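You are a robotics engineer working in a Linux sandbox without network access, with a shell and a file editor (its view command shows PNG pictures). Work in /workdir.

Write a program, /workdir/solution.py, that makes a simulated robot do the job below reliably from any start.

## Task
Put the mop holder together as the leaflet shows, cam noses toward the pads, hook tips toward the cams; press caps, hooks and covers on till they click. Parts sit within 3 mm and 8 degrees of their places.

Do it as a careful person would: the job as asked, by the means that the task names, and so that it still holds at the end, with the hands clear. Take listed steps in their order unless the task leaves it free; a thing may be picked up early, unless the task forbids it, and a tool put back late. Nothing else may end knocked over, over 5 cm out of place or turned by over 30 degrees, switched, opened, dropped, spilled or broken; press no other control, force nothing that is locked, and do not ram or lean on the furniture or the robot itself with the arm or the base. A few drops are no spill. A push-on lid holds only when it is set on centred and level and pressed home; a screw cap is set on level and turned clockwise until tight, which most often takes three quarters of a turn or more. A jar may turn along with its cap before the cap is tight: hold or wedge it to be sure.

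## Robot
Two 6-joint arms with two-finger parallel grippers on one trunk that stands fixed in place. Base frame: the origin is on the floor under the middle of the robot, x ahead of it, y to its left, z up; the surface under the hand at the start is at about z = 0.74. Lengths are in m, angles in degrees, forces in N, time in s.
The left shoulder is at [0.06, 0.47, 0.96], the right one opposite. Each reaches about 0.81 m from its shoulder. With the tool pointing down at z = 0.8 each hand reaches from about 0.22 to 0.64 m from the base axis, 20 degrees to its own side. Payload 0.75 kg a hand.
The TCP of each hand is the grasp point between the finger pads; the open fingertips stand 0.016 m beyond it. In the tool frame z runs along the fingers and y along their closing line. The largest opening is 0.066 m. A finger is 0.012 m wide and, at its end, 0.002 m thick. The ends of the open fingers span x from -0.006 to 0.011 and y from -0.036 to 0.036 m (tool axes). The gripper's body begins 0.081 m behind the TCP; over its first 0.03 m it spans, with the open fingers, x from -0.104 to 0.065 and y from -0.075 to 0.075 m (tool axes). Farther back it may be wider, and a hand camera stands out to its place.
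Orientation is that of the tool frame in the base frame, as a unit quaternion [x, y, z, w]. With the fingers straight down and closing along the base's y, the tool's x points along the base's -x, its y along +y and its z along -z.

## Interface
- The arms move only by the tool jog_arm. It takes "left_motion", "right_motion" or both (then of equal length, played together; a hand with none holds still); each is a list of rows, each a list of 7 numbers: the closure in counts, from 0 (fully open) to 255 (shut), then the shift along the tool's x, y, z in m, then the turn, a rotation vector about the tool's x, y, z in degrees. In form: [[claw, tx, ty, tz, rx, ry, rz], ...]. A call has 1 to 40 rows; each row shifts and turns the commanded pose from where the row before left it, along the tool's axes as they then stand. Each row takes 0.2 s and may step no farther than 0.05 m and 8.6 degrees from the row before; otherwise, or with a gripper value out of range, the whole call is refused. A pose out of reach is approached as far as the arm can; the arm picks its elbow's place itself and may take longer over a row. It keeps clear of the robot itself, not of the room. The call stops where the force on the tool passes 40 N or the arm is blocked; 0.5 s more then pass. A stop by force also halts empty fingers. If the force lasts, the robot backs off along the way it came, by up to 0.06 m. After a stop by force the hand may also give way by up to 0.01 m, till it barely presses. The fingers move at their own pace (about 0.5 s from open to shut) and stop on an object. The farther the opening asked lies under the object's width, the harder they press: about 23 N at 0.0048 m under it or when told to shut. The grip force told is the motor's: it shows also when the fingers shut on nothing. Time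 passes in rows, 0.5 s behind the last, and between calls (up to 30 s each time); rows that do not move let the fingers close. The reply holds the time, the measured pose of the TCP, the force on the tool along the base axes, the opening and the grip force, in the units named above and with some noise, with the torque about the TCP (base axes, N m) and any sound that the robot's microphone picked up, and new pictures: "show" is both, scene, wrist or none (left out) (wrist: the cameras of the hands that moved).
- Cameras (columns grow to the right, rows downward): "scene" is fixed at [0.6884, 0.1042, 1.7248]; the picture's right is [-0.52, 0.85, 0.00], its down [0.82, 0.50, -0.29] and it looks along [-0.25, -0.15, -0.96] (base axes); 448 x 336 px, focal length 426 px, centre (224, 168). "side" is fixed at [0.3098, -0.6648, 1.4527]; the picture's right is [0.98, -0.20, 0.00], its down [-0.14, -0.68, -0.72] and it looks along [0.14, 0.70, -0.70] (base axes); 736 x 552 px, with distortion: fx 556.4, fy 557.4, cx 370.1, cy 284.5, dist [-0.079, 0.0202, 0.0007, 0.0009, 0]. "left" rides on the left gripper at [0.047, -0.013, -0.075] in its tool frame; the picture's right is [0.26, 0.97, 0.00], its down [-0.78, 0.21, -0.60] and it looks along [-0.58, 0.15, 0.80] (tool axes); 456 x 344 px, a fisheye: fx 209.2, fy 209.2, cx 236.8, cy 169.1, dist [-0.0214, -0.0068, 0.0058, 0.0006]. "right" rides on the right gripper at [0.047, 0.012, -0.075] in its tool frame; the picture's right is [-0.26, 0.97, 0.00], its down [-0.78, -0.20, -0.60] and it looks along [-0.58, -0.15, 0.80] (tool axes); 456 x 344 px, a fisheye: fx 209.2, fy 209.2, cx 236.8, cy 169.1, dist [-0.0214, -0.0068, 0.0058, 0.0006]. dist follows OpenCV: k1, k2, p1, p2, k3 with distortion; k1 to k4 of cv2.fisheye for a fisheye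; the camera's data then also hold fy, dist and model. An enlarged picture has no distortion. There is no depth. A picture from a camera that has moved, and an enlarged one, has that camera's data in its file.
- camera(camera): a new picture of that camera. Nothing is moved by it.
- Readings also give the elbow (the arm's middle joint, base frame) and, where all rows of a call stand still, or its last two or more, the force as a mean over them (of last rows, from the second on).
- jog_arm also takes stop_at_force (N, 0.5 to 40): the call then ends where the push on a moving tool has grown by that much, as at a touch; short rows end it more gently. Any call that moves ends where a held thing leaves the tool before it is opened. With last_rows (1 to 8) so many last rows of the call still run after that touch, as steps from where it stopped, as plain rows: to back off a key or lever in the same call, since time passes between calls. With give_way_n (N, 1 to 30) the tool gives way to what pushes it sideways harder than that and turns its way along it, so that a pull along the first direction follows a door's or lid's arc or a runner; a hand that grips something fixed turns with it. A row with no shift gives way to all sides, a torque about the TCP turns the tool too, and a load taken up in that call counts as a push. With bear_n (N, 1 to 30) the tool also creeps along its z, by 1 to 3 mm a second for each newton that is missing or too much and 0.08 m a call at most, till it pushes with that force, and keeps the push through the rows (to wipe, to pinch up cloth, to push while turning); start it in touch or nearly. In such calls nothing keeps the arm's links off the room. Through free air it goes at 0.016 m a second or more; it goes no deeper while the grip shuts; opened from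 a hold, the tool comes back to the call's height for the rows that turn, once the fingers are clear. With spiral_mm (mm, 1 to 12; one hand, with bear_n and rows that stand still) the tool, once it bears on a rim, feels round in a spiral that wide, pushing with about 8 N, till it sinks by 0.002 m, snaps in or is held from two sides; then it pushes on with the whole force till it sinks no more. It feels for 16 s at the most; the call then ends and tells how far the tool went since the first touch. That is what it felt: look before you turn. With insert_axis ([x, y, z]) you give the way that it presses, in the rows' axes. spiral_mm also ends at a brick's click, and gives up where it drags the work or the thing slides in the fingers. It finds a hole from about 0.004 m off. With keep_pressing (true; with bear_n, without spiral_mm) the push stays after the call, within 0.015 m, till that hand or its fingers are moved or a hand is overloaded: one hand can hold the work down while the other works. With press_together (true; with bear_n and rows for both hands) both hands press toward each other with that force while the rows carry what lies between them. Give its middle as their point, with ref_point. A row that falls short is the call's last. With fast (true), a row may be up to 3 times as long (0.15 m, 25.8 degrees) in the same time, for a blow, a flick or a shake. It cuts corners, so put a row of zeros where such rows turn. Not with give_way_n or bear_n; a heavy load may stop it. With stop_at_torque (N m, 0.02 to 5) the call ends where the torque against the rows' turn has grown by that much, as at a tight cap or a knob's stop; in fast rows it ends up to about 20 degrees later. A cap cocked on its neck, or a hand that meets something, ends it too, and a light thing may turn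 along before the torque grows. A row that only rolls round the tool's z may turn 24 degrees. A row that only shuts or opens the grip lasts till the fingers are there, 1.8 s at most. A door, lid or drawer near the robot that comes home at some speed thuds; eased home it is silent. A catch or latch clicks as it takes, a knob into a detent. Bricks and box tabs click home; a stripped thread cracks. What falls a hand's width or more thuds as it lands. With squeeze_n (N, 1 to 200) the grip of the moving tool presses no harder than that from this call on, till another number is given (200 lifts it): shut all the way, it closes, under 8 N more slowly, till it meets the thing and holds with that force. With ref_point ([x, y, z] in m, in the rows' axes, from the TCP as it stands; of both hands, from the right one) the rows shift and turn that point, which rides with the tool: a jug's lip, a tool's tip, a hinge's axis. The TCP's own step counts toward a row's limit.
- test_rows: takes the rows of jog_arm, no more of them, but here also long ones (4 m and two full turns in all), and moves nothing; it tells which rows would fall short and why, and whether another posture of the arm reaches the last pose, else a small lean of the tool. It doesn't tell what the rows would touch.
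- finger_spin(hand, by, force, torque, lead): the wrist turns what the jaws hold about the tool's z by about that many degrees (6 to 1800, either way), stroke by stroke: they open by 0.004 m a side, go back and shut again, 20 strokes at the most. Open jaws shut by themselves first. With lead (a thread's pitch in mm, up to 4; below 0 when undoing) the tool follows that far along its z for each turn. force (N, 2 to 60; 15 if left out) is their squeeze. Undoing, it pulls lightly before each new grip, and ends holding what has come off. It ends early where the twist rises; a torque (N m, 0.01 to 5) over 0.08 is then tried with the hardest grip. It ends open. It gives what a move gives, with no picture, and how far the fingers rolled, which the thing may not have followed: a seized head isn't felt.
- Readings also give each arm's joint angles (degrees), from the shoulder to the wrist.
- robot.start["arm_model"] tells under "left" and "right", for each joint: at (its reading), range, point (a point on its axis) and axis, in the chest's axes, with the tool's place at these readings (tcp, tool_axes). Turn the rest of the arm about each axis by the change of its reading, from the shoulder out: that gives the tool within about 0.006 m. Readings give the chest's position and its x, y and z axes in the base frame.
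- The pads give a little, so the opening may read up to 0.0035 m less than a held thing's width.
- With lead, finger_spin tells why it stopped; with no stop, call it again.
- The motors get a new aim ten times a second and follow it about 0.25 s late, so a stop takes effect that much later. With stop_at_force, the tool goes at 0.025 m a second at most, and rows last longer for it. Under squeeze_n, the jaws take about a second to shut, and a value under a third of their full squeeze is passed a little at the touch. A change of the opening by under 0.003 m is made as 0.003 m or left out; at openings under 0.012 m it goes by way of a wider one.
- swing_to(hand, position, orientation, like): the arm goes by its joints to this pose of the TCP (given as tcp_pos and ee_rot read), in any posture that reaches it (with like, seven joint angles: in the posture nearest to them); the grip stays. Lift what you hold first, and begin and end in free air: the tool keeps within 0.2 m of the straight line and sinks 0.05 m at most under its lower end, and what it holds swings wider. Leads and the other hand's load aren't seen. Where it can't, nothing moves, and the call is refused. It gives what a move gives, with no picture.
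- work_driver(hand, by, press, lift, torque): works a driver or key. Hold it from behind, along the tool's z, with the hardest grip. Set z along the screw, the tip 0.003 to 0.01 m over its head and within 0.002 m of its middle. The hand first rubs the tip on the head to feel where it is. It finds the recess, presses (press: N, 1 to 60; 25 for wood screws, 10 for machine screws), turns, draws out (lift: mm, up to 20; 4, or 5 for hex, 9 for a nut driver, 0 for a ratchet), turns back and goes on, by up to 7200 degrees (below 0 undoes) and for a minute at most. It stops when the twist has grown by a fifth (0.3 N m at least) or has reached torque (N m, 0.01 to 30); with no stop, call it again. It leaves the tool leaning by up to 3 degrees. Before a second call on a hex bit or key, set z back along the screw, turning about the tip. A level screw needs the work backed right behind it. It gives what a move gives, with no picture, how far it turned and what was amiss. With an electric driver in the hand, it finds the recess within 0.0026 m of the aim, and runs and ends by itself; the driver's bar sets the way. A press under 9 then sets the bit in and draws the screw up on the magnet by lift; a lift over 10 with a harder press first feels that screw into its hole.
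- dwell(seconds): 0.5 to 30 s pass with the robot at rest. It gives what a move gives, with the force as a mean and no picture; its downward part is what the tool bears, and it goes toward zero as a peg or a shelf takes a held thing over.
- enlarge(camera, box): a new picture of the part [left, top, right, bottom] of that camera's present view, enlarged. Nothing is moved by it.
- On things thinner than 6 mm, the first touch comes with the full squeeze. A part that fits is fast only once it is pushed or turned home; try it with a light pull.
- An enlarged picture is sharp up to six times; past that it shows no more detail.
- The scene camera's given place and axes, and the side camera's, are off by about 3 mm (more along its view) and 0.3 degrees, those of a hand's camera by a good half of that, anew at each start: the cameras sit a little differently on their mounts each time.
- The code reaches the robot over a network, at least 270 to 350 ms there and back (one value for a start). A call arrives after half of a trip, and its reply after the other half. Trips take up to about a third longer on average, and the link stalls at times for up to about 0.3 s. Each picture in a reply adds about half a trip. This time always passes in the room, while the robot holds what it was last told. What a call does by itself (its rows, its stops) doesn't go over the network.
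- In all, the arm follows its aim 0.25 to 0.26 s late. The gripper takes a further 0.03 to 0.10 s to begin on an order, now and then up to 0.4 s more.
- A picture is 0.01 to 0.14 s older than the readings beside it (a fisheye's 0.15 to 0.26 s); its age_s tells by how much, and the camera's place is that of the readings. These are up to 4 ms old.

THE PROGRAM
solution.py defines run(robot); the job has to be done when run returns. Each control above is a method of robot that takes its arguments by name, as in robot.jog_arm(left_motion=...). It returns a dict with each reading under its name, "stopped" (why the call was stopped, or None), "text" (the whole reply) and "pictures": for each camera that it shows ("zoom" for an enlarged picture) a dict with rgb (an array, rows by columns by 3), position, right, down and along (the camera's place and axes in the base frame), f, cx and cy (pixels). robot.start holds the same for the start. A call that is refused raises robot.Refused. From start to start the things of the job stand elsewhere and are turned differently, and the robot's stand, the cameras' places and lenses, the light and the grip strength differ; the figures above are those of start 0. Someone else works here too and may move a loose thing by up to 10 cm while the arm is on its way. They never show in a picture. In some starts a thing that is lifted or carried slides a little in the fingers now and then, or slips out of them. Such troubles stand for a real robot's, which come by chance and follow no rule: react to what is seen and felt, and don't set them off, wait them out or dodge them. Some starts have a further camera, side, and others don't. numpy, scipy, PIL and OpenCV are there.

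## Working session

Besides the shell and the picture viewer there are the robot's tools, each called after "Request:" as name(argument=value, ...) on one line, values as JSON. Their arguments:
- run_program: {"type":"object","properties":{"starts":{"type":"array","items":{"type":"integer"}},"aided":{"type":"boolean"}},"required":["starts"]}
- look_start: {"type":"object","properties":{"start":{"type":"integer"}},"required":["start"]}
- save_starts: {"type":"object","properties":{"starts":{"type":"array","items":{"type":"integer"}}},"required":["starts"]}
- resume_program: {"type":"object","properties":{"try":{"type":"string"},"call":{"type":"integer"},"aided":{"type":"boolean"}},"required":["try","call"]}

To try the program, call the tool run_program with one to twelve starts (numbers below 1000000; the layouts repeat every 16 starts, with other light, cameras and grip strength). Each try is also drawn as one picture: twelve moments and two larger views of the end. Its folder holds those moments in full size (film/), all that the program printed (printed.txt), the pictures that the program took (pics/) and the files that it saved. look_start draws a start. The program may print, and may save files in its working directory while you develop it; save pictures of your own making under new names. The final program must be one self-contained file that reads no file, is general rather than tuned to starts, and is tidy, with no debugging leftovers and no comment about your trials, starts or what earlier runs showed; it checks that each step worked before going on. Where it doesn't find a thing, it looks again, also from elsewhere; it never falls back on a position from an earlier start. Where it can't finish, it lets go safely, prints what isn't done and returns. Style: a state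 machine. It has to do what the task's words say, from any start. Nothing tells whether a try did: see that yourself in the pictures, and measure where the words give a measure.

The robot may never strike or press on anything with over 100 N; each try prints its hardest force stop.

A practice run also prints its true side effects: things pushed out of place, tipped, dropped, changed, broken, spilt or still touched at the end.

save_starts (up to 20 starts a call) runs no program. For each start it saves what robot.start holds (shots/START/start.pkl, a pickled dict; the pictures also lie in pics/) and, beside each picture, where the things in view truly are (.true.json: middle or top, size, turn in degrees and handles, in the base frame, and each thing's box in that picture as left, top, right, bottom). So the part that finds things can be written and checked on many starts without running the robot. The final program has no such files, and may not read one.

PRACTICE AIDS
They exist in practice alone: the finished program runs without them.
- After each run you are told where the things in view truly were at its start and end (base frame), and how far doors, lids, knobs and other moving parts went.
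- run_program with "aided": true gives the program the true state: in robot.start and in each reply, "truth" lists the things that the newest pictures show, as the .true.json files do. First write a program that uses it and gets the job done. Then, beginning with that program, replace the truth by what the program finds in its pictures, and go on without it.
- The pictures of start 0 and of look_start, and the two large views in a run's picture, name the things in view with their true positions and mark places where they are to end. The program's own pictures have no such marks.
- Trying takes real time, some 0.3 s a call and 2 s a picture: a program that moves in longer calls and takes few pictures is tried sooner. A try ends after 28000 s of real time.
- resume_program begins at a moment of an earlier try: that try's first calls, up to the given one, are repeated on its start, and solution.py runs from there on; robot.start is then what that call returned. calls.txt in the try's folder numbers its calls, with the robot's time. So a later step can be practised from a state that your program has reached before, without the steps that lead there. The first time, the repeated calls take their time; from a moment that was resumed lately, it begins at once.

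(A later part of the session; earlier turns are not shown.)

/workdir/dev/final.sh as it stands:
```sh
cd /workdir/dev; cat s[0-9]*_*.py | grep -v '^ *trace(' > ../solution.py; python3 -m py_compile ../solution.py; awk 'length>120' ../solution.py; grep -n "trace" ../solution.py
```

```bash
cd /workdir && python3 dev/n4.py 039; cat runs/039_*/printed.txt; for d in runs/039_*; do echo $d $(grep -c NUDGE $d/trace.txt) $(grep -c "DROP away" $d/trace.txt) $(grep -c "REFIND\|RECOVER\|STOPPED" $d/trace.txt); done; python3 dev/n4.py 039_start372 v | head -50
```

```text
reviews 478 turn err rms 0.6 max 3.9 min o,s,v [0.68 0.8  0.41] max misfit [1.2 1.2 1.1] rival when straight 0.05
[[ 0.91  0.97  0.76  0.5   0.1   0.6  49.    0.02 52.9 ]]
runs/039_start354 20 6 1
runs/039_start371 23 6 1
runs/039_start372 30 6 1
runs/039_start374 26 6 0
runs/039_start377 26 6 1
runs/039_start381 24 6 0
/workdir/runs/039_start372
away angle=-13.14 x=-120.00
  861 -13 c9 l pt[9.4 -34.3 2.7] push[0.8 0.3 -0.5] at=[-0.2 -0.0 3.9] end[0.5 0.7 0.3] -> 2 1 2
away angle=20.65 x=-20.00
  893 21 c1 r pt[-3.7 -33.2 14.6] push[-0.9 0.2 0.4] at=[-0.5 0.3 -4.0] end[0.6 0.4 -1.6] -> 4 2 2
  926 -5 c9 r pt[9.5 -34.2 3.0] push[0.8 0.5 -0.3] at=[-0.5 0.2 3.5] end[1.3 -0.2 -3.4] -> -4 2 2
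away angle=19.68 x=80.00
  957 20 c0 r pt[-4.1 -33.4 12.6] push[-1.0 0.2 0.2] at=[0.6 0.2 -2.5] end[0.5 -0.4 -0.7] -> -4 -0 2
revealed -11 17 20
  1001 11 c2 l pt[-5.3 -32.6 13.0] push[-0.8 0.3 0.6] at=[0.5 0.1 -5.0] end[-0.3 0.6 -1.4] -> 4
  1035 -17 c18 r pt[10.5 42.8 -2.4] push[0.6 0.8 -0.3] at=[0.1 0.4 5.3] end[-0.3 1.7 0.8] -> 11 4
  1068 -11 c2 r pt[9.0 33.6 9.6] push[0.3 -0.9 0.0] at=[-0.2 0.2 4.4] end[1.4 0.2 -3.3] -> -6 4
  1102 6 c1 r pt[-3.8 -33.5 14.2] push[-0.9 0.1 0.4] at=[-0.3 -0.2 -2.9] end[1.2 -0.8 -0.6] -> 5 4
  1134 -6 c2 r pt[9.0 33.6 9.6] push[0.3 -0.9 0.0] at=[0.2 -0.1 3.6] end[0.8 0.8 -5.1] -> 1 4
  1167 -20 c0 r pt[-6.1 -34.0 6.5] push[-0.6 0.8 -0.1] at=[0.3 0.7 4.6] end[1.2 2.3 0.9] -> 1 2 4
away angle=64.75 x=-120.00
  1203 44 c3 l pt[6.7 32.8 15.6] push[0.1 -0.9 0.4] at=[-0.3 -0.0 -13.2] end[-0.4 0.4 -3.0] -> -23 1 2
  1241 12 c4 l pt[7.4 32.9 15.5] push[0.2 -1.0 0.2] at=[0.3 0.0 -4.7] end[-0.0 -1.4 -2.6] -> -17 1 2
  1275 17 c5 l pt[5.2 32.7 14.2] push[0.0 -1.0 0.1] at=[-0.1 -0.2 -6.1] end[0.9 -1.0 -1.8] -> -2 1 2
away angle=-98.77 x=-20.00
  1311 -44 c2 r pt[-5.3 -33.8 9.8] push[-0.9 0.2 0.3] at=[-0.2 -0.3 5.3] end[-0.4 0.1 -5.8] -> 50 2 -2
  1349 -44 c1 r pt[-5.4 -32.6 11.0] push[-0.8 0.4 0.4] at=[-0.2 -0.1 2.3] end[0.4 1.4 -1.8] -> 5 2 -2
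  1391 -5 c1 r pt[-3.7 -33.1 14.6] push[-0.9 0.3 0.4] at=[0.3 -0.1 -0.7] end[1.4 -0.7 -0.2] -> -7 2 -2
away angle=28.98 x=80.00
  1424 29 c0 r pt[-4.4 -34.0 11.4] push[-1.0 0.1 0.1] at=[0.6 0.5 -3.7] end[2.3 1.4 -1.1] -> -7 8 -2
  1461 -7 c0 r pt[7.9 33.6 10.8] push[0.4 -0.9 -0.1] at=[-0.5 -0.1 2.6] end[0.1 0.1 -1.1] -> -4 -2
revealed 63 25
  1503 -12 c2 l pt[4.9 30.8 11.6] push[0.6 -0.8 0.1] at=[-1.1 0.1 -5.1] end[0.1 0.4 0.4] -> 49
  1536 -12 c9 l pt[7.6 32.9 9.0] push[0.7 -0.7 -0.0] at=[1.0 -0.6 -2.8] end[-0.4 -0.1 -1.5] -> 32
  1569 -12 c9 l pt[8.3 -33.8 8.8] push[0.9 0.0 -0.4] at=[-0.0 -0.4 0.1] end[0.2 -0.7 2.3] -> 19
  1604 -18 c11 l pt[9.3 -34.2 3.8] push[0.8 0.4 -0.4] at=[-0.6 0.9 2.9] end[-0.2 0.1 -0.9] -> -0
  1641 -24 c0 r pt[-6.1 -34.0 6.5] push[-0.6 0.8 -0.1] at=[0.9 -0.1 4.6] end[0.2 1.8 1.2] -> 8 -0
  1674 -7 c0 r pt[-4.3 -33.3 11.5] push[-0.6 0.8 0.0] at=[-0.8 -0.6 2.0] end[0.1 0.1 -0.5] -> 1 -0
  !1706 2672s MAKE_ROOM 
  1710 44 c11 l pt[-3.4 34.4 15.5] push[-0.8 0.3 0.5] at=[-0.4 0.5 -3.5] end[0.6 0.3 0.0] -> -0 -58 1
  1749 24 c17 r pt[8.8 -39.1 5.3] push[0.2 -1.0 -0.0] at=[0.8 0.7 2.6] end[-3.8 -0.3 -1.8] ->
  !1774 2765s REFIND_RAIL  -57 0 -1
  1788 24 c20 r pt[-5.1 37.2 10.0] push[-0.4 0.9 0.1] at=[-2.4 0.5 23.3] -56 0 0
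  1810 24 c17 r pt[8.1 -37.2 9.8] push[0.2 -1.0 0.1] at=[0.0 -0.0 0.2] end[-3.4 -0.3 -3.7] -> -56 0 0
  1843 24 c16 r pt[7.8 -36.8 10.1] push[0.2 -1.0 0.1] at=[0.8 -0.3 1.3] end[-0.2 -0.2 -0.7] -> -38 0 -1
  1880 37 c3 r pt[-3.7 -34.1 14.5] push[-0.9 -0.2 0.4] at=[-0.7 0.7 -3.6] end[1.2 -0.8 -0.7] -> 1 0 -1
reviews 90 turn err rms 0.7 max 2.1 min o,s,v [0.68 0.85 0.41] max misfit [1.2 1.2 0.8] rival when straight 0.03
[]
```

```bash
cd /workdir && for s in 039_start354 039_start371 039_start377 038_start352; do echo == $s; grep -B7 -A4 "REFIND\|RECOVER\|STOPPED" runs/$s/trace.txt | cut -c1-150; done; grep -c "REFIND" runs/034_*/trace.txt runs/033_*/trace.txt 2>/dev/null | tr '\n' ' '
```

```text
== 039_start354
 143  233s GRASP 
 147  238s     ease err=[0.5 0.9 -0.5 0.0 0.0 0.0]
 148  240s     ease err=[0.3 0.3 0.2 0.0 0.0 0.0]
 149  240s     ease err=[0.7 1.2 1.0 0.0 0.0 0.0]
 150  242s     ease err=[-0.3 0.1 0.2 0.0 0.0 0.0]
 151  243s     at err=[-0.9 0.7 0.7 -0.5 0.4 0.3]
 152  244s     grip gap=0.0 width=28.0
 152  244s RECOVER 
 156  249s     saw parts=[('cam', -367, 123, 12), ('cover', -234, 125, 7)]
 156  249s SEARCH 
 156  249s CHOOSE 
 156  249s APPROACH cam at [-399.  -70.   11.] -> -120 STOPOVER left c15.5 w28 tilt -15>-15 q[47. 56. 55. 19. 65. 93.]
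== 039_start371
 401  600s GRASP 
 404  604s     ease err=[-0.8 -1.9 -0.2 0.0 0.0 0.0]
 405  605s     ease err=[-1.3 1.2 -0.5 0.0 0.0 0.0]
 406  606s     ease err=[0.5 0.2 -0.2 0.0 0.0 0.0]
 407  608s     ease err=[1.0 -0.2 0.8 0.0 0.0 0.0]
 408  609s     at err=[0.2 1.1 -0.1 -0.3 -0.5 -0.6]
 409  610s     grip gap=0.0 width=21.0
 409  610s RECOVER 
 413  614s       fix cha=[-0.3 -0.1 -0.1 -0.1 0.0 -0.0]
 413  614s     saw parts=[('cap', -223, 45, 7)]
 413  614s SEARCH 
 413  614s CHOOSE 
== 039_start377
 456  710s       fix cha=[-1.0 0.5 -0.4 0.1 -0.1 -0.1]
 456  710s     saw parts=[('hook', 180, -96, 31)]
 456  710s     hover o0.97 s0.66 v0.76 cha=[0.2 -9.0 2.3 2.2 0.9 3.6] fixed=True
 456  710s GRASP 
 461  718s     ease err=[-0.2 -0.7 4.8 0.0 0.0 0.0]
 462  720s     ease err=[-0.4 -1.3 -5.0 0.0 0.0 0.0]
 463  721s     at err=[23.3 -0.5 -24.6 1.0 1.7 0.3]
 463  721s RECOVER 
 467  725s       fix cha=[-0.1 0.3 0.1 0.3 -0.0 0.2]
 467  725s     saw parts=[('hook', 240, -96, 34), ('hook', 180, -96, 34)]
 467  725s SEARCH 
 467  725s CHOOSE 
== 038_start352
1292 2081s     review kind=cam o0.81 s0.97 v0.64 misfit=[0.6 0.1 0.1 21.8] rival=-0.00
1292 2081s     BAD SEAT kind=cam
1292 2081s       TRUE turn 23.0
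1298 2097s       fix cha=[0.4 -0.6 1.1 0.0 0.0 0.0]
1298 2097s CHOOSE 
1298 2097s NUDGE 
1298 2097s     plan nudge turn=-21.83 cost=2.01 arm=left point=[9.0 -34.0 4.7] push=[0.8 0.6 -0.2] up=[-0.4 0.1 -0.9]
1304 2113s REFIND_RAIL 
1308 2119s       fix cha=[-1.4 0.1 -0.8 0.1 -0.3 0.1]
1308 2119s INSPECT 
1311 2123s       fix cha=[2.8 0.1 0.4 -0.1 0.1 -0.0]
1317 2139s       fix cha=[-0.7 0.2 -1.4 0.0 0.0 0.0]
runs/033_start274/trace.txt:0 runs/033_start290/trace.txt:1 runs/033_start300/trace.txt:0 runs/033_start301/trace.txt:0 runs/033_start302/trace.txt:0 runs/033_start303/trace.txt:0 runs/033_start304/trace.txt:0 runs/033_start305/trace.txt:0 runs/033_start307/trace.txt:0 runs/033_start308/trace.txt:0 runs/033_start309/trace.txt:0 runs/033_start314/trace.txt:0 
```

```bash
cd /workdir && sh dev/final.sh; wc -l solution.py; md5sum solution.py; sed -n 1,40p solution.py; python3 -m pyflakes solution.py 2>&1 | head; grep -n "print\|open(\|pickle\|truth" solution.py; mkdir -p dev/bak40 && cp dev/s[0-9]*_*.py solution.py dev/bak40/; python3 -c "print([(s,s%16) for s in (20000,21009,22018,23027,24036,25045,26054,27063,28072,29081,30090,31099)])"
```

```text
1277:    trials = 5000 if np.trace(doubt[3:, 3:]) > DEG ** 2 else 900
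1460:            turned_round = [guess for guess in found if np.trace(guess[3][:3, :3].T @ found[0][3][:3, :3]) < 0]
2269 solution.py
fd6f80d74a0fbcbaf74e526924eff4e3  solution.py
"""Puts the mop holder together in the leaflet's order: cams and pads, caps, then hooks and covers.

The rail and the parts are found by fitting their shapes to pictures, and each picture of the rail also
corrects where the hand is thought to be. The job itself is the state machine Assembly, at the end.
"""

import contextlib
import functools
import itertools
from dataclasses import dataclass, field, replace

import cv2
import numpy as np
from scipy.spatial.transform import Rotation

MM = 0.001
DEG = np.pi / 180
UP = np.array([0.0, 0.0, 1.0])


# ---------------------------------------------------------------------------
# Poses: 4 x 4 matrices. A twist is a shift followed by a rotation vector.
# ---------------------------------------------------------------------------

def rot(axis, degrees):
    """Rotation matrix about x, y or z; a stack of them for an array of angles."""
    angle = np.asarray(degrees, float) * DEG
    i = "xyz".index(axis)
    j, k = (i + 1) % 3, (i + 2) % 3
    R = np.zeros(angle.shape + (3, 3))
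    R[..., i, i] = 1
    R[..., j, j] = R[..., k, k] = np.cos(angle)
    R[..., k, j] = np.sin(angle)
    R[..., j, k] = -np.sin(angle)
    return R


def pose(R=np.eye(3), p=(0, 0, 0)):
    p = np.asarray(p, float)
    T = np.zeros(np.broadcast_shapes(R.shape[:-2], p.shape[:-1]) + (4, 4))
python3.13: No module named pyflakes
2258:            print("Not done: the rail wasn't found.")
2263:                print(f"Not done: the {seat.kind.name} at {seat.T[:2, 3].round(3).tolist()} {fault}.")
2265:            print("Not done: a part was heard to pop off its catch and hasn't clicked home again.")
[(20000, 0), (21009, 1), (22018, 2), (23027, 3), (24036, 4), (25045, 5), (26054, 6), (27063, 7), (28072, 8), (29081, 9), (30090, 10), (31099, 11)]
```

Request:
run_program(starts=[20000,21009,22018,23027,24036,25045,26054,27063,28072,29081,30090,31099])

```text
start 20000: the program ran to its end; ended at 1115 s after 738 calls; force stops 0; side effects: none; picture: runs/040_start20000/film.png
truly, at the start (base frame, m): grip cam middle [0.485, 0.183, 0.761], turned -45.0 degrees; grip pad middle [0.59, -0.184, 0.763], turned -173.0 degrees; grip cam middle [0.401, 0.224, 0.761], turned -130.0 degrees; grip pad middle [0.596, -0.283, 0.763], turned 92.0 degrees; grip cam middle [0.467, 0.245, 0.761], turned 149.0 degrees; grip pad middle [0.407, -0.172, 0.763], turned 36.0 degrees; cam cap middle [0.557, 0.243, 0.756], turned -50.0 degrees; cam cap middle [0.62, 0.232, 0.756], turned -45.0 degrees; cam cap middle [0.587, 0.059, 0.756], turned -146.0 degrees; tool hook middle [0.42, -0.235, 0.782], turned -90.0 degrees; tool hook middle [0.42, -0.295, 0.782], turned -90.0 degrees; tool hook middle [0.42, -0.355, 0.782], turned -90.0 degrees; screw cover middle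 [0.379, 0.32, 0.756], turned 97.0 degrees; screw cover middle [0.369, -0.245, 0.756], turned 12.0 degrees; mop holder work board middle [0.485, -0.055, 0.751], turned -90.0 degrees; holder rail middle [0.515, -0.055, 0.769], turned -90.0 degrees
truly, at the end (base frame, m): grip cam middle [0.531, -0.141, 0.769], turned -89.0 degrees; grip pad middle [0.528, -0.089, 0.771], turned -90.0 degrees; grip cam middle [0.531, -0.042, 0.769], turned -92.0 degrees; grip pad middle [0.528, -0.189, 0.771], turned 90.0 degrees; grip cam middle [0.53, 0.058, 0.769], turned -90.0 degrees; grip pad middle [0.529, 0.011, 0.771], turned 90.0 degrees; cam cap middle [0.531, -0.136, 0.789], turned -105.0 degrees; cam cap middle [0.53, 0.064, 0.789], turned -74.0 degrees; cam cap middle [0.53, -0.036, 0.789], turned -180.0 degrees; tool hook middle [0.49, -0.136, 0.785], turned -91.0 degrees; tool hook middle [0.489, -0.036, 0.785], turned -89.0 degrees; tool hook middle [0.489, 0.064, 0.785], turned -90.0 degrees; screw cover middle [0.514, 0.111, 0.765], turned 90.0 degrees; screw cover middle [0.515, -0.223, 0.765], turned 90.0 degrees; glass spray bottle middle [0.336, 0.655, 0.816], turned -78.0 degrees; folded blue t-shirt middle [0.43, -0.61, 0.771], turned -89.0 degrees

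start 21009: the program ran to its end; ended at 1228 s after 782 calls; force stops 0; side effects: none; picture: runs/040_start21009/film.png
truly, at the start (base frame, m): grip cam middle [0.529, 0.347, 0.761], turned -100.0 degrees; grip pad middle [0.574, -0.393, 0.763], turned -84.0 degrees; grip cam middle [0.423, 0.291, 0.761], turned -90.0 degrees; grip pad middle [0.565, -0.302, 0.763], turned 143.0 degrees; grip cam middle [0.635, 0.295, 0.761], turned 94.0 degrees; grip pad middle [0.639, -0.276, 0.763], turned 179.0 degrees; cam cap middle [0.401, 0.19, 0.756], turned 46.0 degrees; cam cap middle [0.585, 0.276, 0.756], turned 12.0 degrees; cam cap middle [0.326, 0.076, 0.756], turned 40.0 degrees; tool hook middle [0.42, -0.235, 0.782], turned -90.0 degrees; tool hook middle [0.42, -0.295, 0.782], turned -90.0 degrees; tool hook middle [0.42, -0.355, 0.782], turned -90.0 degrees; screw cover middle [0.327, 0.181, 0.756], turned 7.0 degrees; screw cover middle [0.303, -0.194, 0.754], turned -23.0 degrees; mop holder work board middle [0.485, -0.055, 0.751], turned -90.0 degrees; holder rail middle [0.515, -0.055, 0.769], turned -90.0 degrees
truly, at the end (base frame, m): grip cam middle [0.533, 0.06, 0.769], turned -87.0 degrees; grip pad middle [0.53, -0.187, 0.771], turned -90.0 degrees; grip cam middle [0.532, -0.04, 0.769], turned -89.0 degrees; grip pad middle [0.53, 0.013, 0.771], turned -90.0 degrees; grip cam middle [0.532, -0.14, 0.769], turned -89.0 degrees; grip pad middle [0.53, -0.088, 0.771], turned -90.0 degrees; cam cap middle [0.532, 0.066, 0.789], turned 8.0 degrees; cam cap middle [0.532, -0.134, 0.789], turned -44.0 degrees; cam cap middle [0.532, -0.034, 0.789], turned 23.0 degrees; tool hook middle [0.491, -0.034, 0.785], turned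 -90.0 degrees; tool hook middle [0.491, -0.134, 0.785], turned -91.0 degrees; tool hook middle [0.491, 0.066, 0.785], turned -90.0 degrees; screw cover middle [0.516, 0.113, 0.765], turned -90.0 degrees; screw cover middle [0.516, -0.221, 0.765], turned 89.0 degrees; glass spray bottle middle [0.336, 0.655, 0.816], turned -78.0 degrees; folded blue t-shirt middle [0.43, -0.61, 0.771], turned -89.0 degrees

start 22018: the program ran to its end; ended at 1399 s after 914 calls; force stops 0; side effects: none; picture: runs/040_start22018/film.png
truly, at the start (base frame, m): grip cam middle [0.494, 0.343, 0.761], turned 153.0 degrees; grip pad middle [0.64, -0.01, 0.763], turned 28.0 degrees; grip cam middle [0.506, 0.184, 0.761], turned -55.0 degrees; grip pad middle [0.381, -0.259, 0.763], turned 55.0 degrees; grip cam middle [0.669, 0.243, 0.761], turned 121.0 degrees; grip pad middle [0.551, -0.29, 0.763], turned 95.0 degrees; cam cap middle [0.592, 0.21, 0.756], turned -29.0 degrees; cam cap middle [0.608, 0.357, 0.756], turned 41.0 degrees; cam cap middle [0.441, 0.305, 0.756], turned -122.0 degrees; tool hook middle [0.47, -0.235, 0.782], turned -90.0 degrees; tool hook middle [0.47, -0.295, 0.782], turned -90.0 degrees; tool hook middle [0.47, -0.355, 0.782], turned -90.0 degrees; screw cover middle [0.689, 0.18, 0.756], turned 78.0 degrees; screw cover middle [0.439, -0.126, 0.756], turned 119.0 degrees; mop holder work board middle [0.535, -0.055, 0.751], turned -90.0 degrees; holder rail middle [0.565, -0.055, 0.769], turned -90.0 degrees
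truly, at the end (base frame, m): grip cam middle [0.581, -0.142, 0.769], turned -89.0 degrees; grip pad middle [0.58, 0.011, 0.771], turned 91.0 degrees; grip cam middle [0.582, -0.041, 0.769], turned -88.0 degrees; grip pad middle [0.579, -0.089, 0.771], turned 90.0 degrees; grip cam middle [0.582, 0.058, 0.769], turned -91.0 degrees; grip pad middle [0.579, -0.189, 0.771], turned 90.0 degrees; cam cap middle [0.581, 0.064, 0.789], turned -31.0 degrees; cam cap middle [0.581, -0.136, 0.789], turned -70.0 degrees; cam cap middle [0.581, -0.036, 0.789], turned 169.0 degrees; tool hook middle [0.54, 0.064, 0.785], turned -90.0 degrees; tool hook middle [0.54, -0.036, 0.785], turned -90.0 degrees; tool hook middle [0.54, -0.136, 0.785], turned -90.0 degrees; screw cover middle [0.565, -0.223, 0.765], turned 89.0 degrees; screw cover middle [0.565, 0.111, 0.765], turned 90.0 degrees; glass spray bottle middle [0.386, 0.655, 0.816], turned -78.0 degrees; folded blue t-shirt middle [0.48, -0.61, 0.771], turned -89.0 degrees

start 23027: the program ran to its end; ended at 1116 s after 759 calls; force stops 0; side effects: none; picture: runs/040_start23027/film.png
truly, at the start (base frame, m): grip cam middle [0.543, 0.337, 0.761], turned 152.0 degrees; grip pad middle [0.595, -0.009, 0.763], turned 72.0 degrees; grip cam middle [0.621, 0.419, 0.761], turned -23.0 degrees; grip pad middle [0.374, -0.041, 0.763], turned -161.0 degrees; grip cam middle [0.629, 0.354, 0.761], turned -140.0 degrees; grip pad middle [0.617, -0.214, 0.763], turned 21.0 degrees; cam cap middle [0.485, 0.432, 0.756], turned 77.0 degrees; cam cap middle [0.48, 0.336, 0.756], turned -85.0 degrees; cam cap middle [0.375, 0.472, 0.756], turned -89.0 degrees; tool hook middle [0.42, -0.085, 0.782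], turned -90.0 degrees; tool hook middle [0.42, -0.145, 0.782], turned -90.0 degrees; tool hook middle [0.42, -0.205, 0.782], turned -90.0 degrees; screw cover middle [0.329, 0.185, 0.756], turned 46.0 degrees; screw cover middle [0.319, -0.003, 0.756], turned 15.0 degrees; mop holder work board middle [0.485, 0.095, 0.751], turned -90.0 degrees; holder rail middle [0.515, 0.095, 0.769], turned -90.0 degrees
truly, at the end (base frame, m): grip cam middle [0.531, 0.111, 0.769], turned -90.0 degrees; grip pad middle [0.528, 0.163, 0.771], turned 90.0 degrees; grip cam middle [0.531, 0.01, 0.769], turned -92.0 degrees; grip pad middle [0.529, 0.063, 0.771], turned -89.0 degrees; grip cam middle [0.53, 0.211, 0.769], turned -91.0 degrees; grip pad middle [0.529, -0.038, 0.771], turned 91.0 degrees; cam cap middle [0.531, 0.116, 0.789], turned 45.0 degrees; cam cap middle [0.531, 0.016, 0.789], turned -72.0 degrees; cam cap middle [0.53, 0.216, 0.789], turned -42.0 degrees; tool hook middle [0.49, 0.116, 0.785], turned -89.0 degrees; tool hook middle [0.49, 0.015, 0.785], turned -90.0 degrees; tool hook middle [0.489, 0.216, 0.785], turned -89.0 degrees; screw cover middle [0.514, 0.263, 0.765], turned 90.0 degrees; screw cover middle [0.516, -0.071, 0.765], turned -89.0 degrees; folded blue t-shirt middle [0.43, -0.46, 0.771], turned -89.0 degrees; security tag middle [0.345, -0.608, 0.751], turned -65.0 degrees

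start 24036: the program ran to its end; ended at 1285 s after 857 calls; force stops 0; side effects: none; picture: runs/040_start24036/film.png
truly, at the start (base frame, m): grip cam middle [0.6, 0.213, 0.761], turned -171.0 degrees; grip pad middle [0.534, -0.356, 0.763], turned -126.0 degrees; grip cam middle [0.519, 0.333, 0.761], turned -101.0 degrees; grip pad middle [0.421, -0.372, 0.763], turned 167.0 degrees; grip cam middle [0.452, 0.289, 0.761], turned 34.0 degrees; grip pad middle [0.462, -0.16, 0.763], turned -173.0 degrees; cam cap middle [0.675, 0.272, 0.756], turned -2.0 degrees; cam cap middle [0.658, 0.32, 0.756], turned -176.0 degrees; cam cap middle [0.643, 0.171, 0.756], turned -101.0 degrees; tool hook middle [0.47, -0.235, 0.782], turned -90.0 degrees; tool hook middle [0.47, -0.295, 0.782], turned -90.0 degrees; tool hook middle [0.47, -0.355, 0.782], turned -90.0 degrees; screw cover middle [0.358, 0.043, 0.756], turned 126.0 degrees; screw cover middle [0.455, -0.111, 0.756], turned 95.0 degrees; pink sponge middle [0.382, 0.76, 0.77], turned -94.0 degrees; glass spray bottle middle [0.386, 0.655, 0.816], turned -78.0 degrees
truly, at the end (base frame, m): grip cam middle [0.581, 0.059, 0.769], turned -90.0 degrees; grip pad middle [0.58, -0.189, 0.771], turned 90.0 degrees; grip cam middle [0.581, -0.141, 0.769], turned -89.0 degrees; grip pad middle [0.579, -0.088, 0.771], turned 90.0 degrees; grip cam middle [0.581, -0.04, 0.769], turned -88.0 degrees; grip pad middle [0.579, 0.012, 0.771], turned -89.0 degrees; cam cap middle [0.581, -0.135, 0.789], turned -54.0 degrees; cam cap middle [0.581, 0.065, 0.789], turned 110.0 degrees; cam cap middle [0.581, -0.035, 0.789], turned -84.0 degrees; tool hook middle [0.54, 0.065, 0.785],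 turned -90.0 degrees; tool hook middle [0.54, -0.036, 0.785], turned -91.0 degrees; tool hook middle [0.54, -0.135, 0.785], turned -89.0 degrees; screw cover middle [0.564, 0.112, 0.765], turned -90.0 degrees; screw cover middle [0.566, -0.222, 0.765], turned -89.0 degrees; glass spray bottle middle [0.386, 0.655, 0.816], turned -78.0 degrees; folded blue t-shirt middle [0.48, -0.61, 0.771], turned -89.0 degrees

start 25045: the program ran to its end; ended at 1220 s after 786 calls; force stops 0; side effects: none; picture: runs/040_start25045/film.png
truly, at the start (base frame, m): grip cam middle [0.423, 0.29, 0.761], turned -158.0 degrees; grip pad middle [0.594, -0.012, 0.763], turned -169.0 degrees; grip cam middle [0.501, 0.25, 0.761], turned 134.0 degrees; grip pad middle [0.379, -0.33, 0.763], turned 159.0 degrees; grip cam middle [0.426, 0.341, 0.761], turned -172.0 degrees; grip pad middle [0.354, -0.255, 0.763], turned -11.0 degrees; cam cap middle [0.569, 0.211, 0.756], turned 15.0 degrees; cam cap middle [0.626, 0.351, 0.756], turned 86.0 degrees; cam cap middle [0.618, 0.051, 0.756], turned 125.0 degrees; tool hook middle [0.42, -0.235, 0.782], turned -90.0 degrees; tool hook middle [0.42, -0.295, 0.782], turned -90.0 degrees; tool hook middle [0.42, -0.355, 0.782], turned -90.0 degrees; screw cover middle [0.348, 0.082, 0.756], turned 69.0 degrees; screw cover middle [0.619, -0.193, 0.756], turned -61.0 degrees; mop holder work board middle [0.485, -0.055, 0.751], turned -90.0 degrees; holder rail middle [0.515, -0.055, 0.769], turned -90.0 degrees
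truly, at the end (base frame, m): grip cam middle [0.531, -0.14, 0.769], turned -89.0 degrees; grip pad middle [0.529, 0.013, 0.771], turned 90.0 degrees; grip cam middle [0.531, -0.04, 0.769], turned -89.0 degrees; grip pad middle [0.529, -0.187, 0.771], turned 90.0 degrees; grip cam middle [0.531, 0.06, 0.769], turned -88.0 degrees; grip pad middle [0.529, -0.087, 0.771], turned 90.0 degrees; cam cap middle [0.531, -0.134, 0.789], turned -36.0 degrees; cam cap middle [0.531, -0.034, 0.789], turned -18.0 degrees; cam cap middle [0.531, 0.066, 0.789], turned 156.0 degrees; tool hook middle [0.49, -0.134, 0.785], turned -90.0 degrees; tool hook middle [0.49, -0.034, 0.785], turned -90.0 degrees; tool hook middle [0.49, 0.066, 0.785], turned -90.0 degrees; screw cover middle [0.516, -0.221, 0.765], turned 90.0 degrees; screw cover middle [0.514, 0.113, 0.765], turned -89.0 degrees; glass spray bottle middle [0.336, 0.655, 0.816], turned -78.0 degrees; folded blue t-shirt middle [0.43, -0.61, 0.771], turned -89.0 degrees

start 26054: the program ran to its end; ended at 1262 s after 819 calls; force stops 0; side effects: none; picture: runs/040_start26054/film.png
truly, at the start (base frame, m): grip cam middle [0.496, 0.382, 0.761], turned 70.0 degrees; grip pad middle [0.372, -0.049, 0.763], turned 157.0 degrees; grip cam middle [0.593, 0.346, 0.761], turned 112.0 degrees; grip pad middle [0.344, -0.143, 0.763], turned -179.0 degrees; grip cam middle [0.615, 0.447, 0.761], turned -170.0 degrees; grip pad middle [0.595, -0.166, 0.763], turned 82.0 degrees; cam cap middle [0.57, 0.291, 0.756], turned 36.0 degrees; cam cap middle [0.47, 0.445, 0.756], turned -83.0 degrees; cam cap middle [0.613, 0.213, 0.756], turned 92.0 degrees; tool hook middle [0.42, -0.135, 0.782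], turned -90.0 degrees; tool hook middle [0.42, -0.195, 0.782], turned -90.0 degrees; tool hook middle [0.42, -0.255, 0.782], turned -90.0 degrees; screw cover middle [0.386, 0.25, 0.756], turned 77.0 degrees; screw cover middle [0.319, 0.065, 0.756], turned 12.0 degrees; mop holder work board middle [0.485, 0.045, 0.751], turned -90.0 degrees; holder rail middle [0.515, 0.045, 0.769], turned -90.0 degrees
truly, at the end (base frame, m): grip cam middle [0.529, -0.04, 0.769], turned -94.0 degrees; grip pad middle [0.529, 0.012, 0.771], turned 90.0 degrees; grip cam middle [0.531, 0.059, 0.769], turned -92.0 degrees; grip pad middle [0.529, 0.112, 0.771], turned -90.0 degrees; grip cam middle [0.53, 0.16, 0.769], turned -92.0 degrees; grip pad middle [0.528, -0.088, 0.771], turned 90.0 degrees; cam cap middle [0.53, 0.065, 0.789], turned 18.0 degrees; cam cap middle [0.531, 0.165, 0.789], turned -66.0 degrees; cam cap middle [0.53, -0.035, 0.789], turned 106.0 degrees; tool hook middle [0.489, 0.065, 0.785], turned -89.0 degrees; tool hook middle [0.49, 0.165, 0.785], turned -90.0 degrees; tool hook middle [0.489, -0.035, 0.785], turned -89.0 degrees; screw cover middle [0.515, 0.212, 0.765], turned 90.0 degrees; screw cover middle [0.514, -0.122, 0.765], turned 90.0 degrees; folded blue t-shirt middle [0.43, -0.51, 0.771], turned -89.0 degrees; folded blue t-shirt middle [0.44, -0.506, 0.75], turned -91.0 degrees

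start 27063: the program ran to its end; ended at 1164 s after 775 calls; force stops 0; side effects: none; picture: runs/040_start27063/film.png
truly, at the start (base frame, m): grip cam middle [0.414, 0.318, 0.761], turned -76.0 degrees; grip pad middle [0.342, 0.036, 0.763], turned 174.0 degrees; grip cam middle [0.545, 0.28, 0.761], turned 105.0 degrees; grip pad middle [0.378, -0.331, 0.763], turned 94.0 degrees; grip cam middle [0.476, 0.391, 0.761], turned 140.0 degrees; grip pad middle [0.594, -0.284, 0.763], turned 108.0 degrees; cam cap middle [0.597, 0.338, 0.756], turned 24.0 degrees; cam cap middle [0.482, 0.451, 0.756], turned 117.0 degrees; cam cap middle [0.603, 0.15, 0.756], turned -8.0 degrees; tool hook middle [0.42, -0.135, 0.782], turned -90.0 degrees; tool hook middle [0.42, -0.195, 0.782], turned -90.0 degrees; tool hook middle [0.42, -0.255, 0.782], turned -90.0 degrees; screw cover middle [0.634, 0.219, 0.756], turned 138.0 degrees; screw cover middle [0.304, -0.173, 0.755], turned 38.0 degrees; mop holder work board middle [0.485, 0.045, 0.751], turned -90.0 degrees; holder rail middle [0.515, 0.045, 0.769], turned -90.0 degrees
truly, at the end (base frame, m): grip cam middle [0.532, -0.042, 0.769], turned -91.0 degrees; grip pad middle [0.53, 0.011, 0.771], turned 90.0 degrees; grip cam middle [0.532, 0.059, 0.769], turned -89.0 degrees; grip pad middle [0.53, 0.111, 0.771], turned 90.0 degrees; grip cam middle [0.532, 0.159, 0.769], turned -89.0 degrees; grip pad middle [0.53, -0.089, 0.771], turned 90.0 degrees; cam cap middle [0.532, -0.036, 0.789], turned 33.0 degrees; cam cap middle [0.532, 0.164, 0.789], turned 98.0 degrees; cam cap middle [0.532, 0.064, 0.789], turned -5.0 degrees; tool hook middle [0.491, 0.064, 0.785], turned -89.0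 degrees; tool hook middle [0.491, 0.164, 0.785], turned -89.0 degrees; tool hook middle [0.491, -0.036, 0.785], turned -90.0 degrees; screw cover middle [0.516, 0.211, 0.765], turned 89.0 degrees; screw cover middle [0.516, -0.123, 0.765], turned 90.0 degrees; folded blue t-shirt middle [0.43, -0.51, 0.771], turned -89.0 degrees; folded blue t-shirt middle [0.44, -0.506, 0.75], turned -91.0 degrees

start 28072: the program ran to its end; ended at 1161 s after 745 calls; force stops 0; side effects: none; picture: runs/040_start28072/film.png
truly, at the start (base frame, m): grip cam middle [0.519, 0.303, 0.761], turned 48.0 degrees; grip pad middle [0.588, -0.079, 0.763], turned 28.0 degrees; grip cam middle [0.64, 0.25, 0.761], turned 30.0 degrees; grip pad middle [0.29, -0.235, 0.751], turned 137.0 degrees; grip cam middle [0.591, 0.182, 0.761], turned -51.0 degrees; grip pad middle [0.348, -0.347, 0.763], turned 43.0 degrees; cam cap middle [0.627, 0.326, 0.756], turned 83.0 degrees; cam cap middle [0.529, 0.225, 0.756], turned -21.0 degrees; cam cap middle [0.333, 0.038, 0.756], turned -97.0 degrees; tool hook middle [0.42, -0.235, 0.782], turned -90.0 degrees; tool hook middle [0.42, -0.295, 0.782], turned -90.0 degrees; tool hook middle [0.42, -0.355, 0.782], turned -90.0 degrees; screw cover middle [0.479, 0.179, 0.756], turned -71.0 degrees; screw cover middle [0.331, -0.096, 0.756], turned 155.0 degrees; mop holder work board middle [0.485, -0.055, 0.751], turned -90.0 degrees; holder rail middle [0.515, -0.055, 0.769], turned -90.0 degrees
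truly, at the end (base frame, m): grip cam middle [0.53, -0.041, 0.769], turned -89.0 degrees; grip pad middle [0.528, -0.188, 0.771], turned 90.0 degrees; grip cam middle [0.53, 0.06, 0.769], turned -91.0 degrees; grip pad middle [0.528, -0.088, 0.771], turned -90.0 degrees; grip cam middle [0.53, -0.14, 0.769], turned -91.0 degrees; grip pad middle [0.528, 0.011, 0.771], turned 90.0 degrees; cam cap middle [0.53, 0.064, 0.789], turned -20.0 degrees; cam cap middle [0.53, -0.136, 0.789], turned -71.0 degrees; cam cap middle [0.53, -0.036, 0.789], turned -110.0 degrees; tool hook middle [0.489, -0.036, 0.785], turned -91.0 degrees; tool hook middle [0.489, -0.136, 0.785], turned -91.0 degrees; tool hook middle [0.489, 0.064, 0.785], turned -90.0 degrees; screw cover middle [0.514, 0.111, 0.765], turned -90.0 degrees; screw cover middle [0.514, -0.223, 0.765], turned -90.0 degrees; glass spray bottle middle [0.336, 0.655, 0.816], turned -78.0 degrees; folded blue t-shirt middle [0.43, -0.61, 0.771], turned -89.0 degrees

start 29081: the program ran to its end; ended at 1196 s after 768 calls; force stops 0; side effects: none; picture: runs/040_start29081/film.png
truly, at the start (base frame, m): grip cam middle [0.567, 0.411, 0.761], turned 126.0 degrees; grip pad middle [0.412, -0.362, 0.763], turned 85.0 degrees; grip cam middle [0.5, 0.447, 0.761], turned 177.0 degrees; grip pad middle [0.325, -0.189, 0.763], turned -147.0 degrees; grip cam middle [0.544, 0.352, 0.761], turned 177.0 degrees; grip pad middle [0.324, -0.14, 0.763], turned 68.0 degrees; cam cap middle [0.404, 0.427, 0.756], turned -175.0 degrees; cam cap middle [0.4, 0.285, 0.756], turned -113.0 degrees; cam cap middle [0.29, 0.25, 0.756], turned -141.0 degrees; tool hook middle [0.37, -0.135, 0.782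], turned -90.0 degrees; tool hook middle [0.37, -0.195, 0.782], turned -90.0 degrees; tool hook middle [0.37, -0.255, 0.782], turned -90.0 degrees; screw cover middle [0.351, 0.203, 0.756], turned 27.0 degrees; screw cover middle [0.563, -0.164, 0.756], turned -117.0 degrees; mop holder work board middle [0.435, 0.045, 0.751], turned -90.0 degrees; holder rail middle [0.465, 0.045, 0.769], turned -90.0 degrees
truly, at the end (base frame, m): grip cam middle [0.48, 0.061, 0.769], turned -89.0 degrees; grip pad middle [0.479, 0.113, 0.771], turned 90.0 degrees; grip cam middle [0.481, 0.161, 0.769], turned -89.0 degrees; grip pad middle [0.479, 0.013, 0.771], turned -91.0 degrees; grip cam middle [0.48, -0.039, 0.769], turned -93.0 degrees; grip pad middle [0.479, -0.087, 0.771], turned 90.0 degrees; cam cap middle [0.48, 0.066, 0.789], turned -126.0 degrees; cam cap middle [0.48, -0.034, 0.789], turned -82.0 degrees; cam cap middle [0.48, 0.166, 0.789], turned -159.0 degrees; tool hook middle [0.439, 0.166, 0.785], turned -90.0 degrees; tool hook middle [0.439, -0.034, 0.785], turned -91.0 degrees; tool hook middle [0.439, 0.066, 0.785], turned -90.0 degrees; screw cover middle [0.464, 0.213, 0.765], turned -90.0 degrees; screw cover middle [0.465, -0.121, 0.765], turned -90.0 degrees; folded blue t-shirt middle [0.38, -0.51, 0.771], turned -89.0 degrees; folded blue t-shirt middle [0.39, -0.505, 0.75], turned -91.0 degrees

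start 30090: the program ran to its end; ended at 1209 s after 791 calls; force stops 0; side effects: none; picture: runs/040_start30090/film.png
truly, at the start (base frame, m): grip cam middle [0.654, 0.288, 0.761], turned 150.0 degrees; grip pad middle [0.373, -0.165, 0.763], turned -144.0 degrees; grip cam middle [0.493, 0.347, 0.761], turned 135.0 degrees; grip pad middle [0.392, -0.334, 0.763], turned -108.0 degrees; grip cam middle [0.534, 0.181, 0.761], turned -52.0 degrees; grip pad middle [0.43, -0.17, 0.763], turned -17.0 degrees; cam cap middle [0.599, 0.26, 0.756], turned 23.0 degrees; cam cap middle [0.639, 0.337, 0.756], turned 14.0 degrees; cam cap middle [0.352, 0.072, 0.752], turned 44.0 degrees; tool hook middle [0.47, -0.235, 0.782], turned -90.0 degrees; tool hook middle [0.47, -0.295, 0.782], turned -90.0 degrees; tool hook middle [0.47, -0.355, 0.782], turned -90.0 degrees; screw cover middle [0.416, 0.124, 0.756], turned -30.0 degrees; screw cover middle [0.4, 0.017, 0.756], turned -163.0 degrees; mop holder work board middle [0.535, -0.055, 0.751], turned -90.0 degrees; holder rail middle [0.565, -0.055, 0.769], turned -90.0 degrees
truly, at the end (base frame, m): grip cam middle [0.582, -0.14, 0.769], turned -89.0 degrees; grip pad middle [0.579, 0.013, 0.771], turned -90.0 degrees; grip cam middle [0.581, 0.06, 0.769], turned -92.0 degrees; grip pad middle [0.58, -0.187, 0.771], turned -90.0 degrees; grip cam middle [0.582, -0.04, 0.769], turned -88.0 degrees; grip pad middle [0.58, -0.087, 0.771], turned 89.0 degrees; cam cap middle [0.582, -0.134, 0.789], turned -27.0 degrees; cam cap middle [0.581, 0.066, 0.789], turned -83.0 degrees; cam cap middle [0.581, -0.034, 0.789], turned -63.0 degrees; tool hook middle [0.54, 0.065, 0.785],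 turned -90.0 degrees; tool hook middle [0.54, -0.035, 0.785], turned -90.0 degrees; tool hook middle [0.541, -0.135, 0.785], turned -90.0 degrees; screw cover middle [0.566, -0.221, 0.765], turned -91.0 degrees; screw cover middle [0.565, 0.113, 0.765], turned 90.0 degrees; glass spray bottle middle [0.386, 0.655, 0.816], turned -78.0 degrees; folded blue t-shirt middle [0.48, -0.61, 0.771], turned -89.0 degrees

start 31099: the program ran to its end; ended at 1270 s after 853 calls; force stops 0; side effects: none; picture: runs/040_start31099/film.png
truly, at the start (base frame, m): grip cam middle [0.407, 0.309, 0.761], turned -90.0 degrees; grip pad middle [0.615, -0.233, 0.763], turned -106.0 degrees; grip cam middle [0.626, 0.251, 0.761], turned -131.0 degrees; grip pad middle [0.613, -0.398, 0.763], turned -14.0 degrees; grip cam middle [0.45, 0.24, 0.761], turned 56.0 degrees; grip pad middle [0.283, -0.17, 0.746], turned 153.0 degrees; cam cap middle [0.521, 0.239, 0.756], turned -19.0 degrees; cam cap middle [0.634, 0.184, 0.756], turned -19.0 degrees; cam cap middle [0.618, 0.125, 0.756], turned 34.0 degrees; tool hook middle [0.42, -0.235, 0.782], turned -90.0 degrees; tool hook middle [0.42, -0.295, 0.782], turned -90.0 degrees; tool hook middle [0.42, -0.355, 0.782], turned -90.0 degrees; screw cover middle [0.324, 0.088, 0.756], turned -67.0 degrees; screw cover middle [0.359, 0.0, 0.756], turned -25.0 degrees; mop holder work board middle [0.485, -0.055, 0.751], turned -90.0 degrees; holder rail middle [0.515, -0.055, 0.769], turned -90.0 degrees
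truly, at the end (base frame, m): grip cam middle [0.531, -0.141, 0.769], turned -90.0 degrees; grip pad middle [0.529, 0.012, 0.771], turned 90.0 degrees; grip cam middle [0.531, 0.059, 0.769], turned -90.0 degrees; grip pad middle [0.529, -0.088, 0.771], turned 90.0 degrees; grip cam middle [0.531, -0.041, 0.769], turned -92.0 degrees; grip pad middle [0.529, -0.188, 0.771], turned -90.0 degrees; cam cap middle [0.531, -0.135, 0.789], turned -69.0 degrees; cam cap middle [0.531, 0.065, 0.789], turned -32.0 degrees; cam cap middle [0.531, -0.035, 0.789], turned 12.0 degrees; tool hook middle [0.49, -0.035, 0.785], turned -90.0 degrees; tool hook middle [0.49, -0.135, 0.785], turned -90.0 degrees; tool hook middle [0.49, 0.065, 0.785], turned -90.0 degrees; screw cover middle [0.515, 0.112, 0.765], turned -90.0 degrees; screw cover middle [0.515, -0.222, 0.765], turned 90.0 degrees; glass spray bottle middle [0.336, 0.655, 0.816], turned -78.0 degrees; folded blue t-shirt middle [0.43, -0.61, 0.771], turned -89.0 degrees
```

```bash
cd /workdir && md5sum solution.py dev/bak40/solution.py && wc -c runs/040_*/printed.txt && cat runs/040_*/printed.txt; python3 -c "print([(s,s%16) for s in (32108,33117,34126,35135,36146,37156,38170,39179)])"
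```

```text
fd6f80d74a0fbcbaf74e526924eff4e3  solution.py
fd6f80d74a0fbcbaf74e526924eff4e3  dev/bak40/solution.py
0 runs/040_start20000/printed.txt
0 runs/040_start21009/printed.txt
0 runs/040_start22018/printed.txt
0 runs/040_start23027/printed.txt
0 runs/040_start24036/printed.txt
0 runs/040_start25045/printed.txt
0 runs/040_start26054/printed.txt
0 runs/040_start27063/printed.txt
0 runs/040_start28072/printed.txt
0 runs/040_start29081/printed.txt
0 runs/040_start30090/printed.txt
0 runs/040_start31099/printed.txt
0 total
[(32108, 12), (33117, 13), (34126, 14), (35135, 15), (36146, 2), (37156, 4), (38170, 10), (39179, 11)]
```

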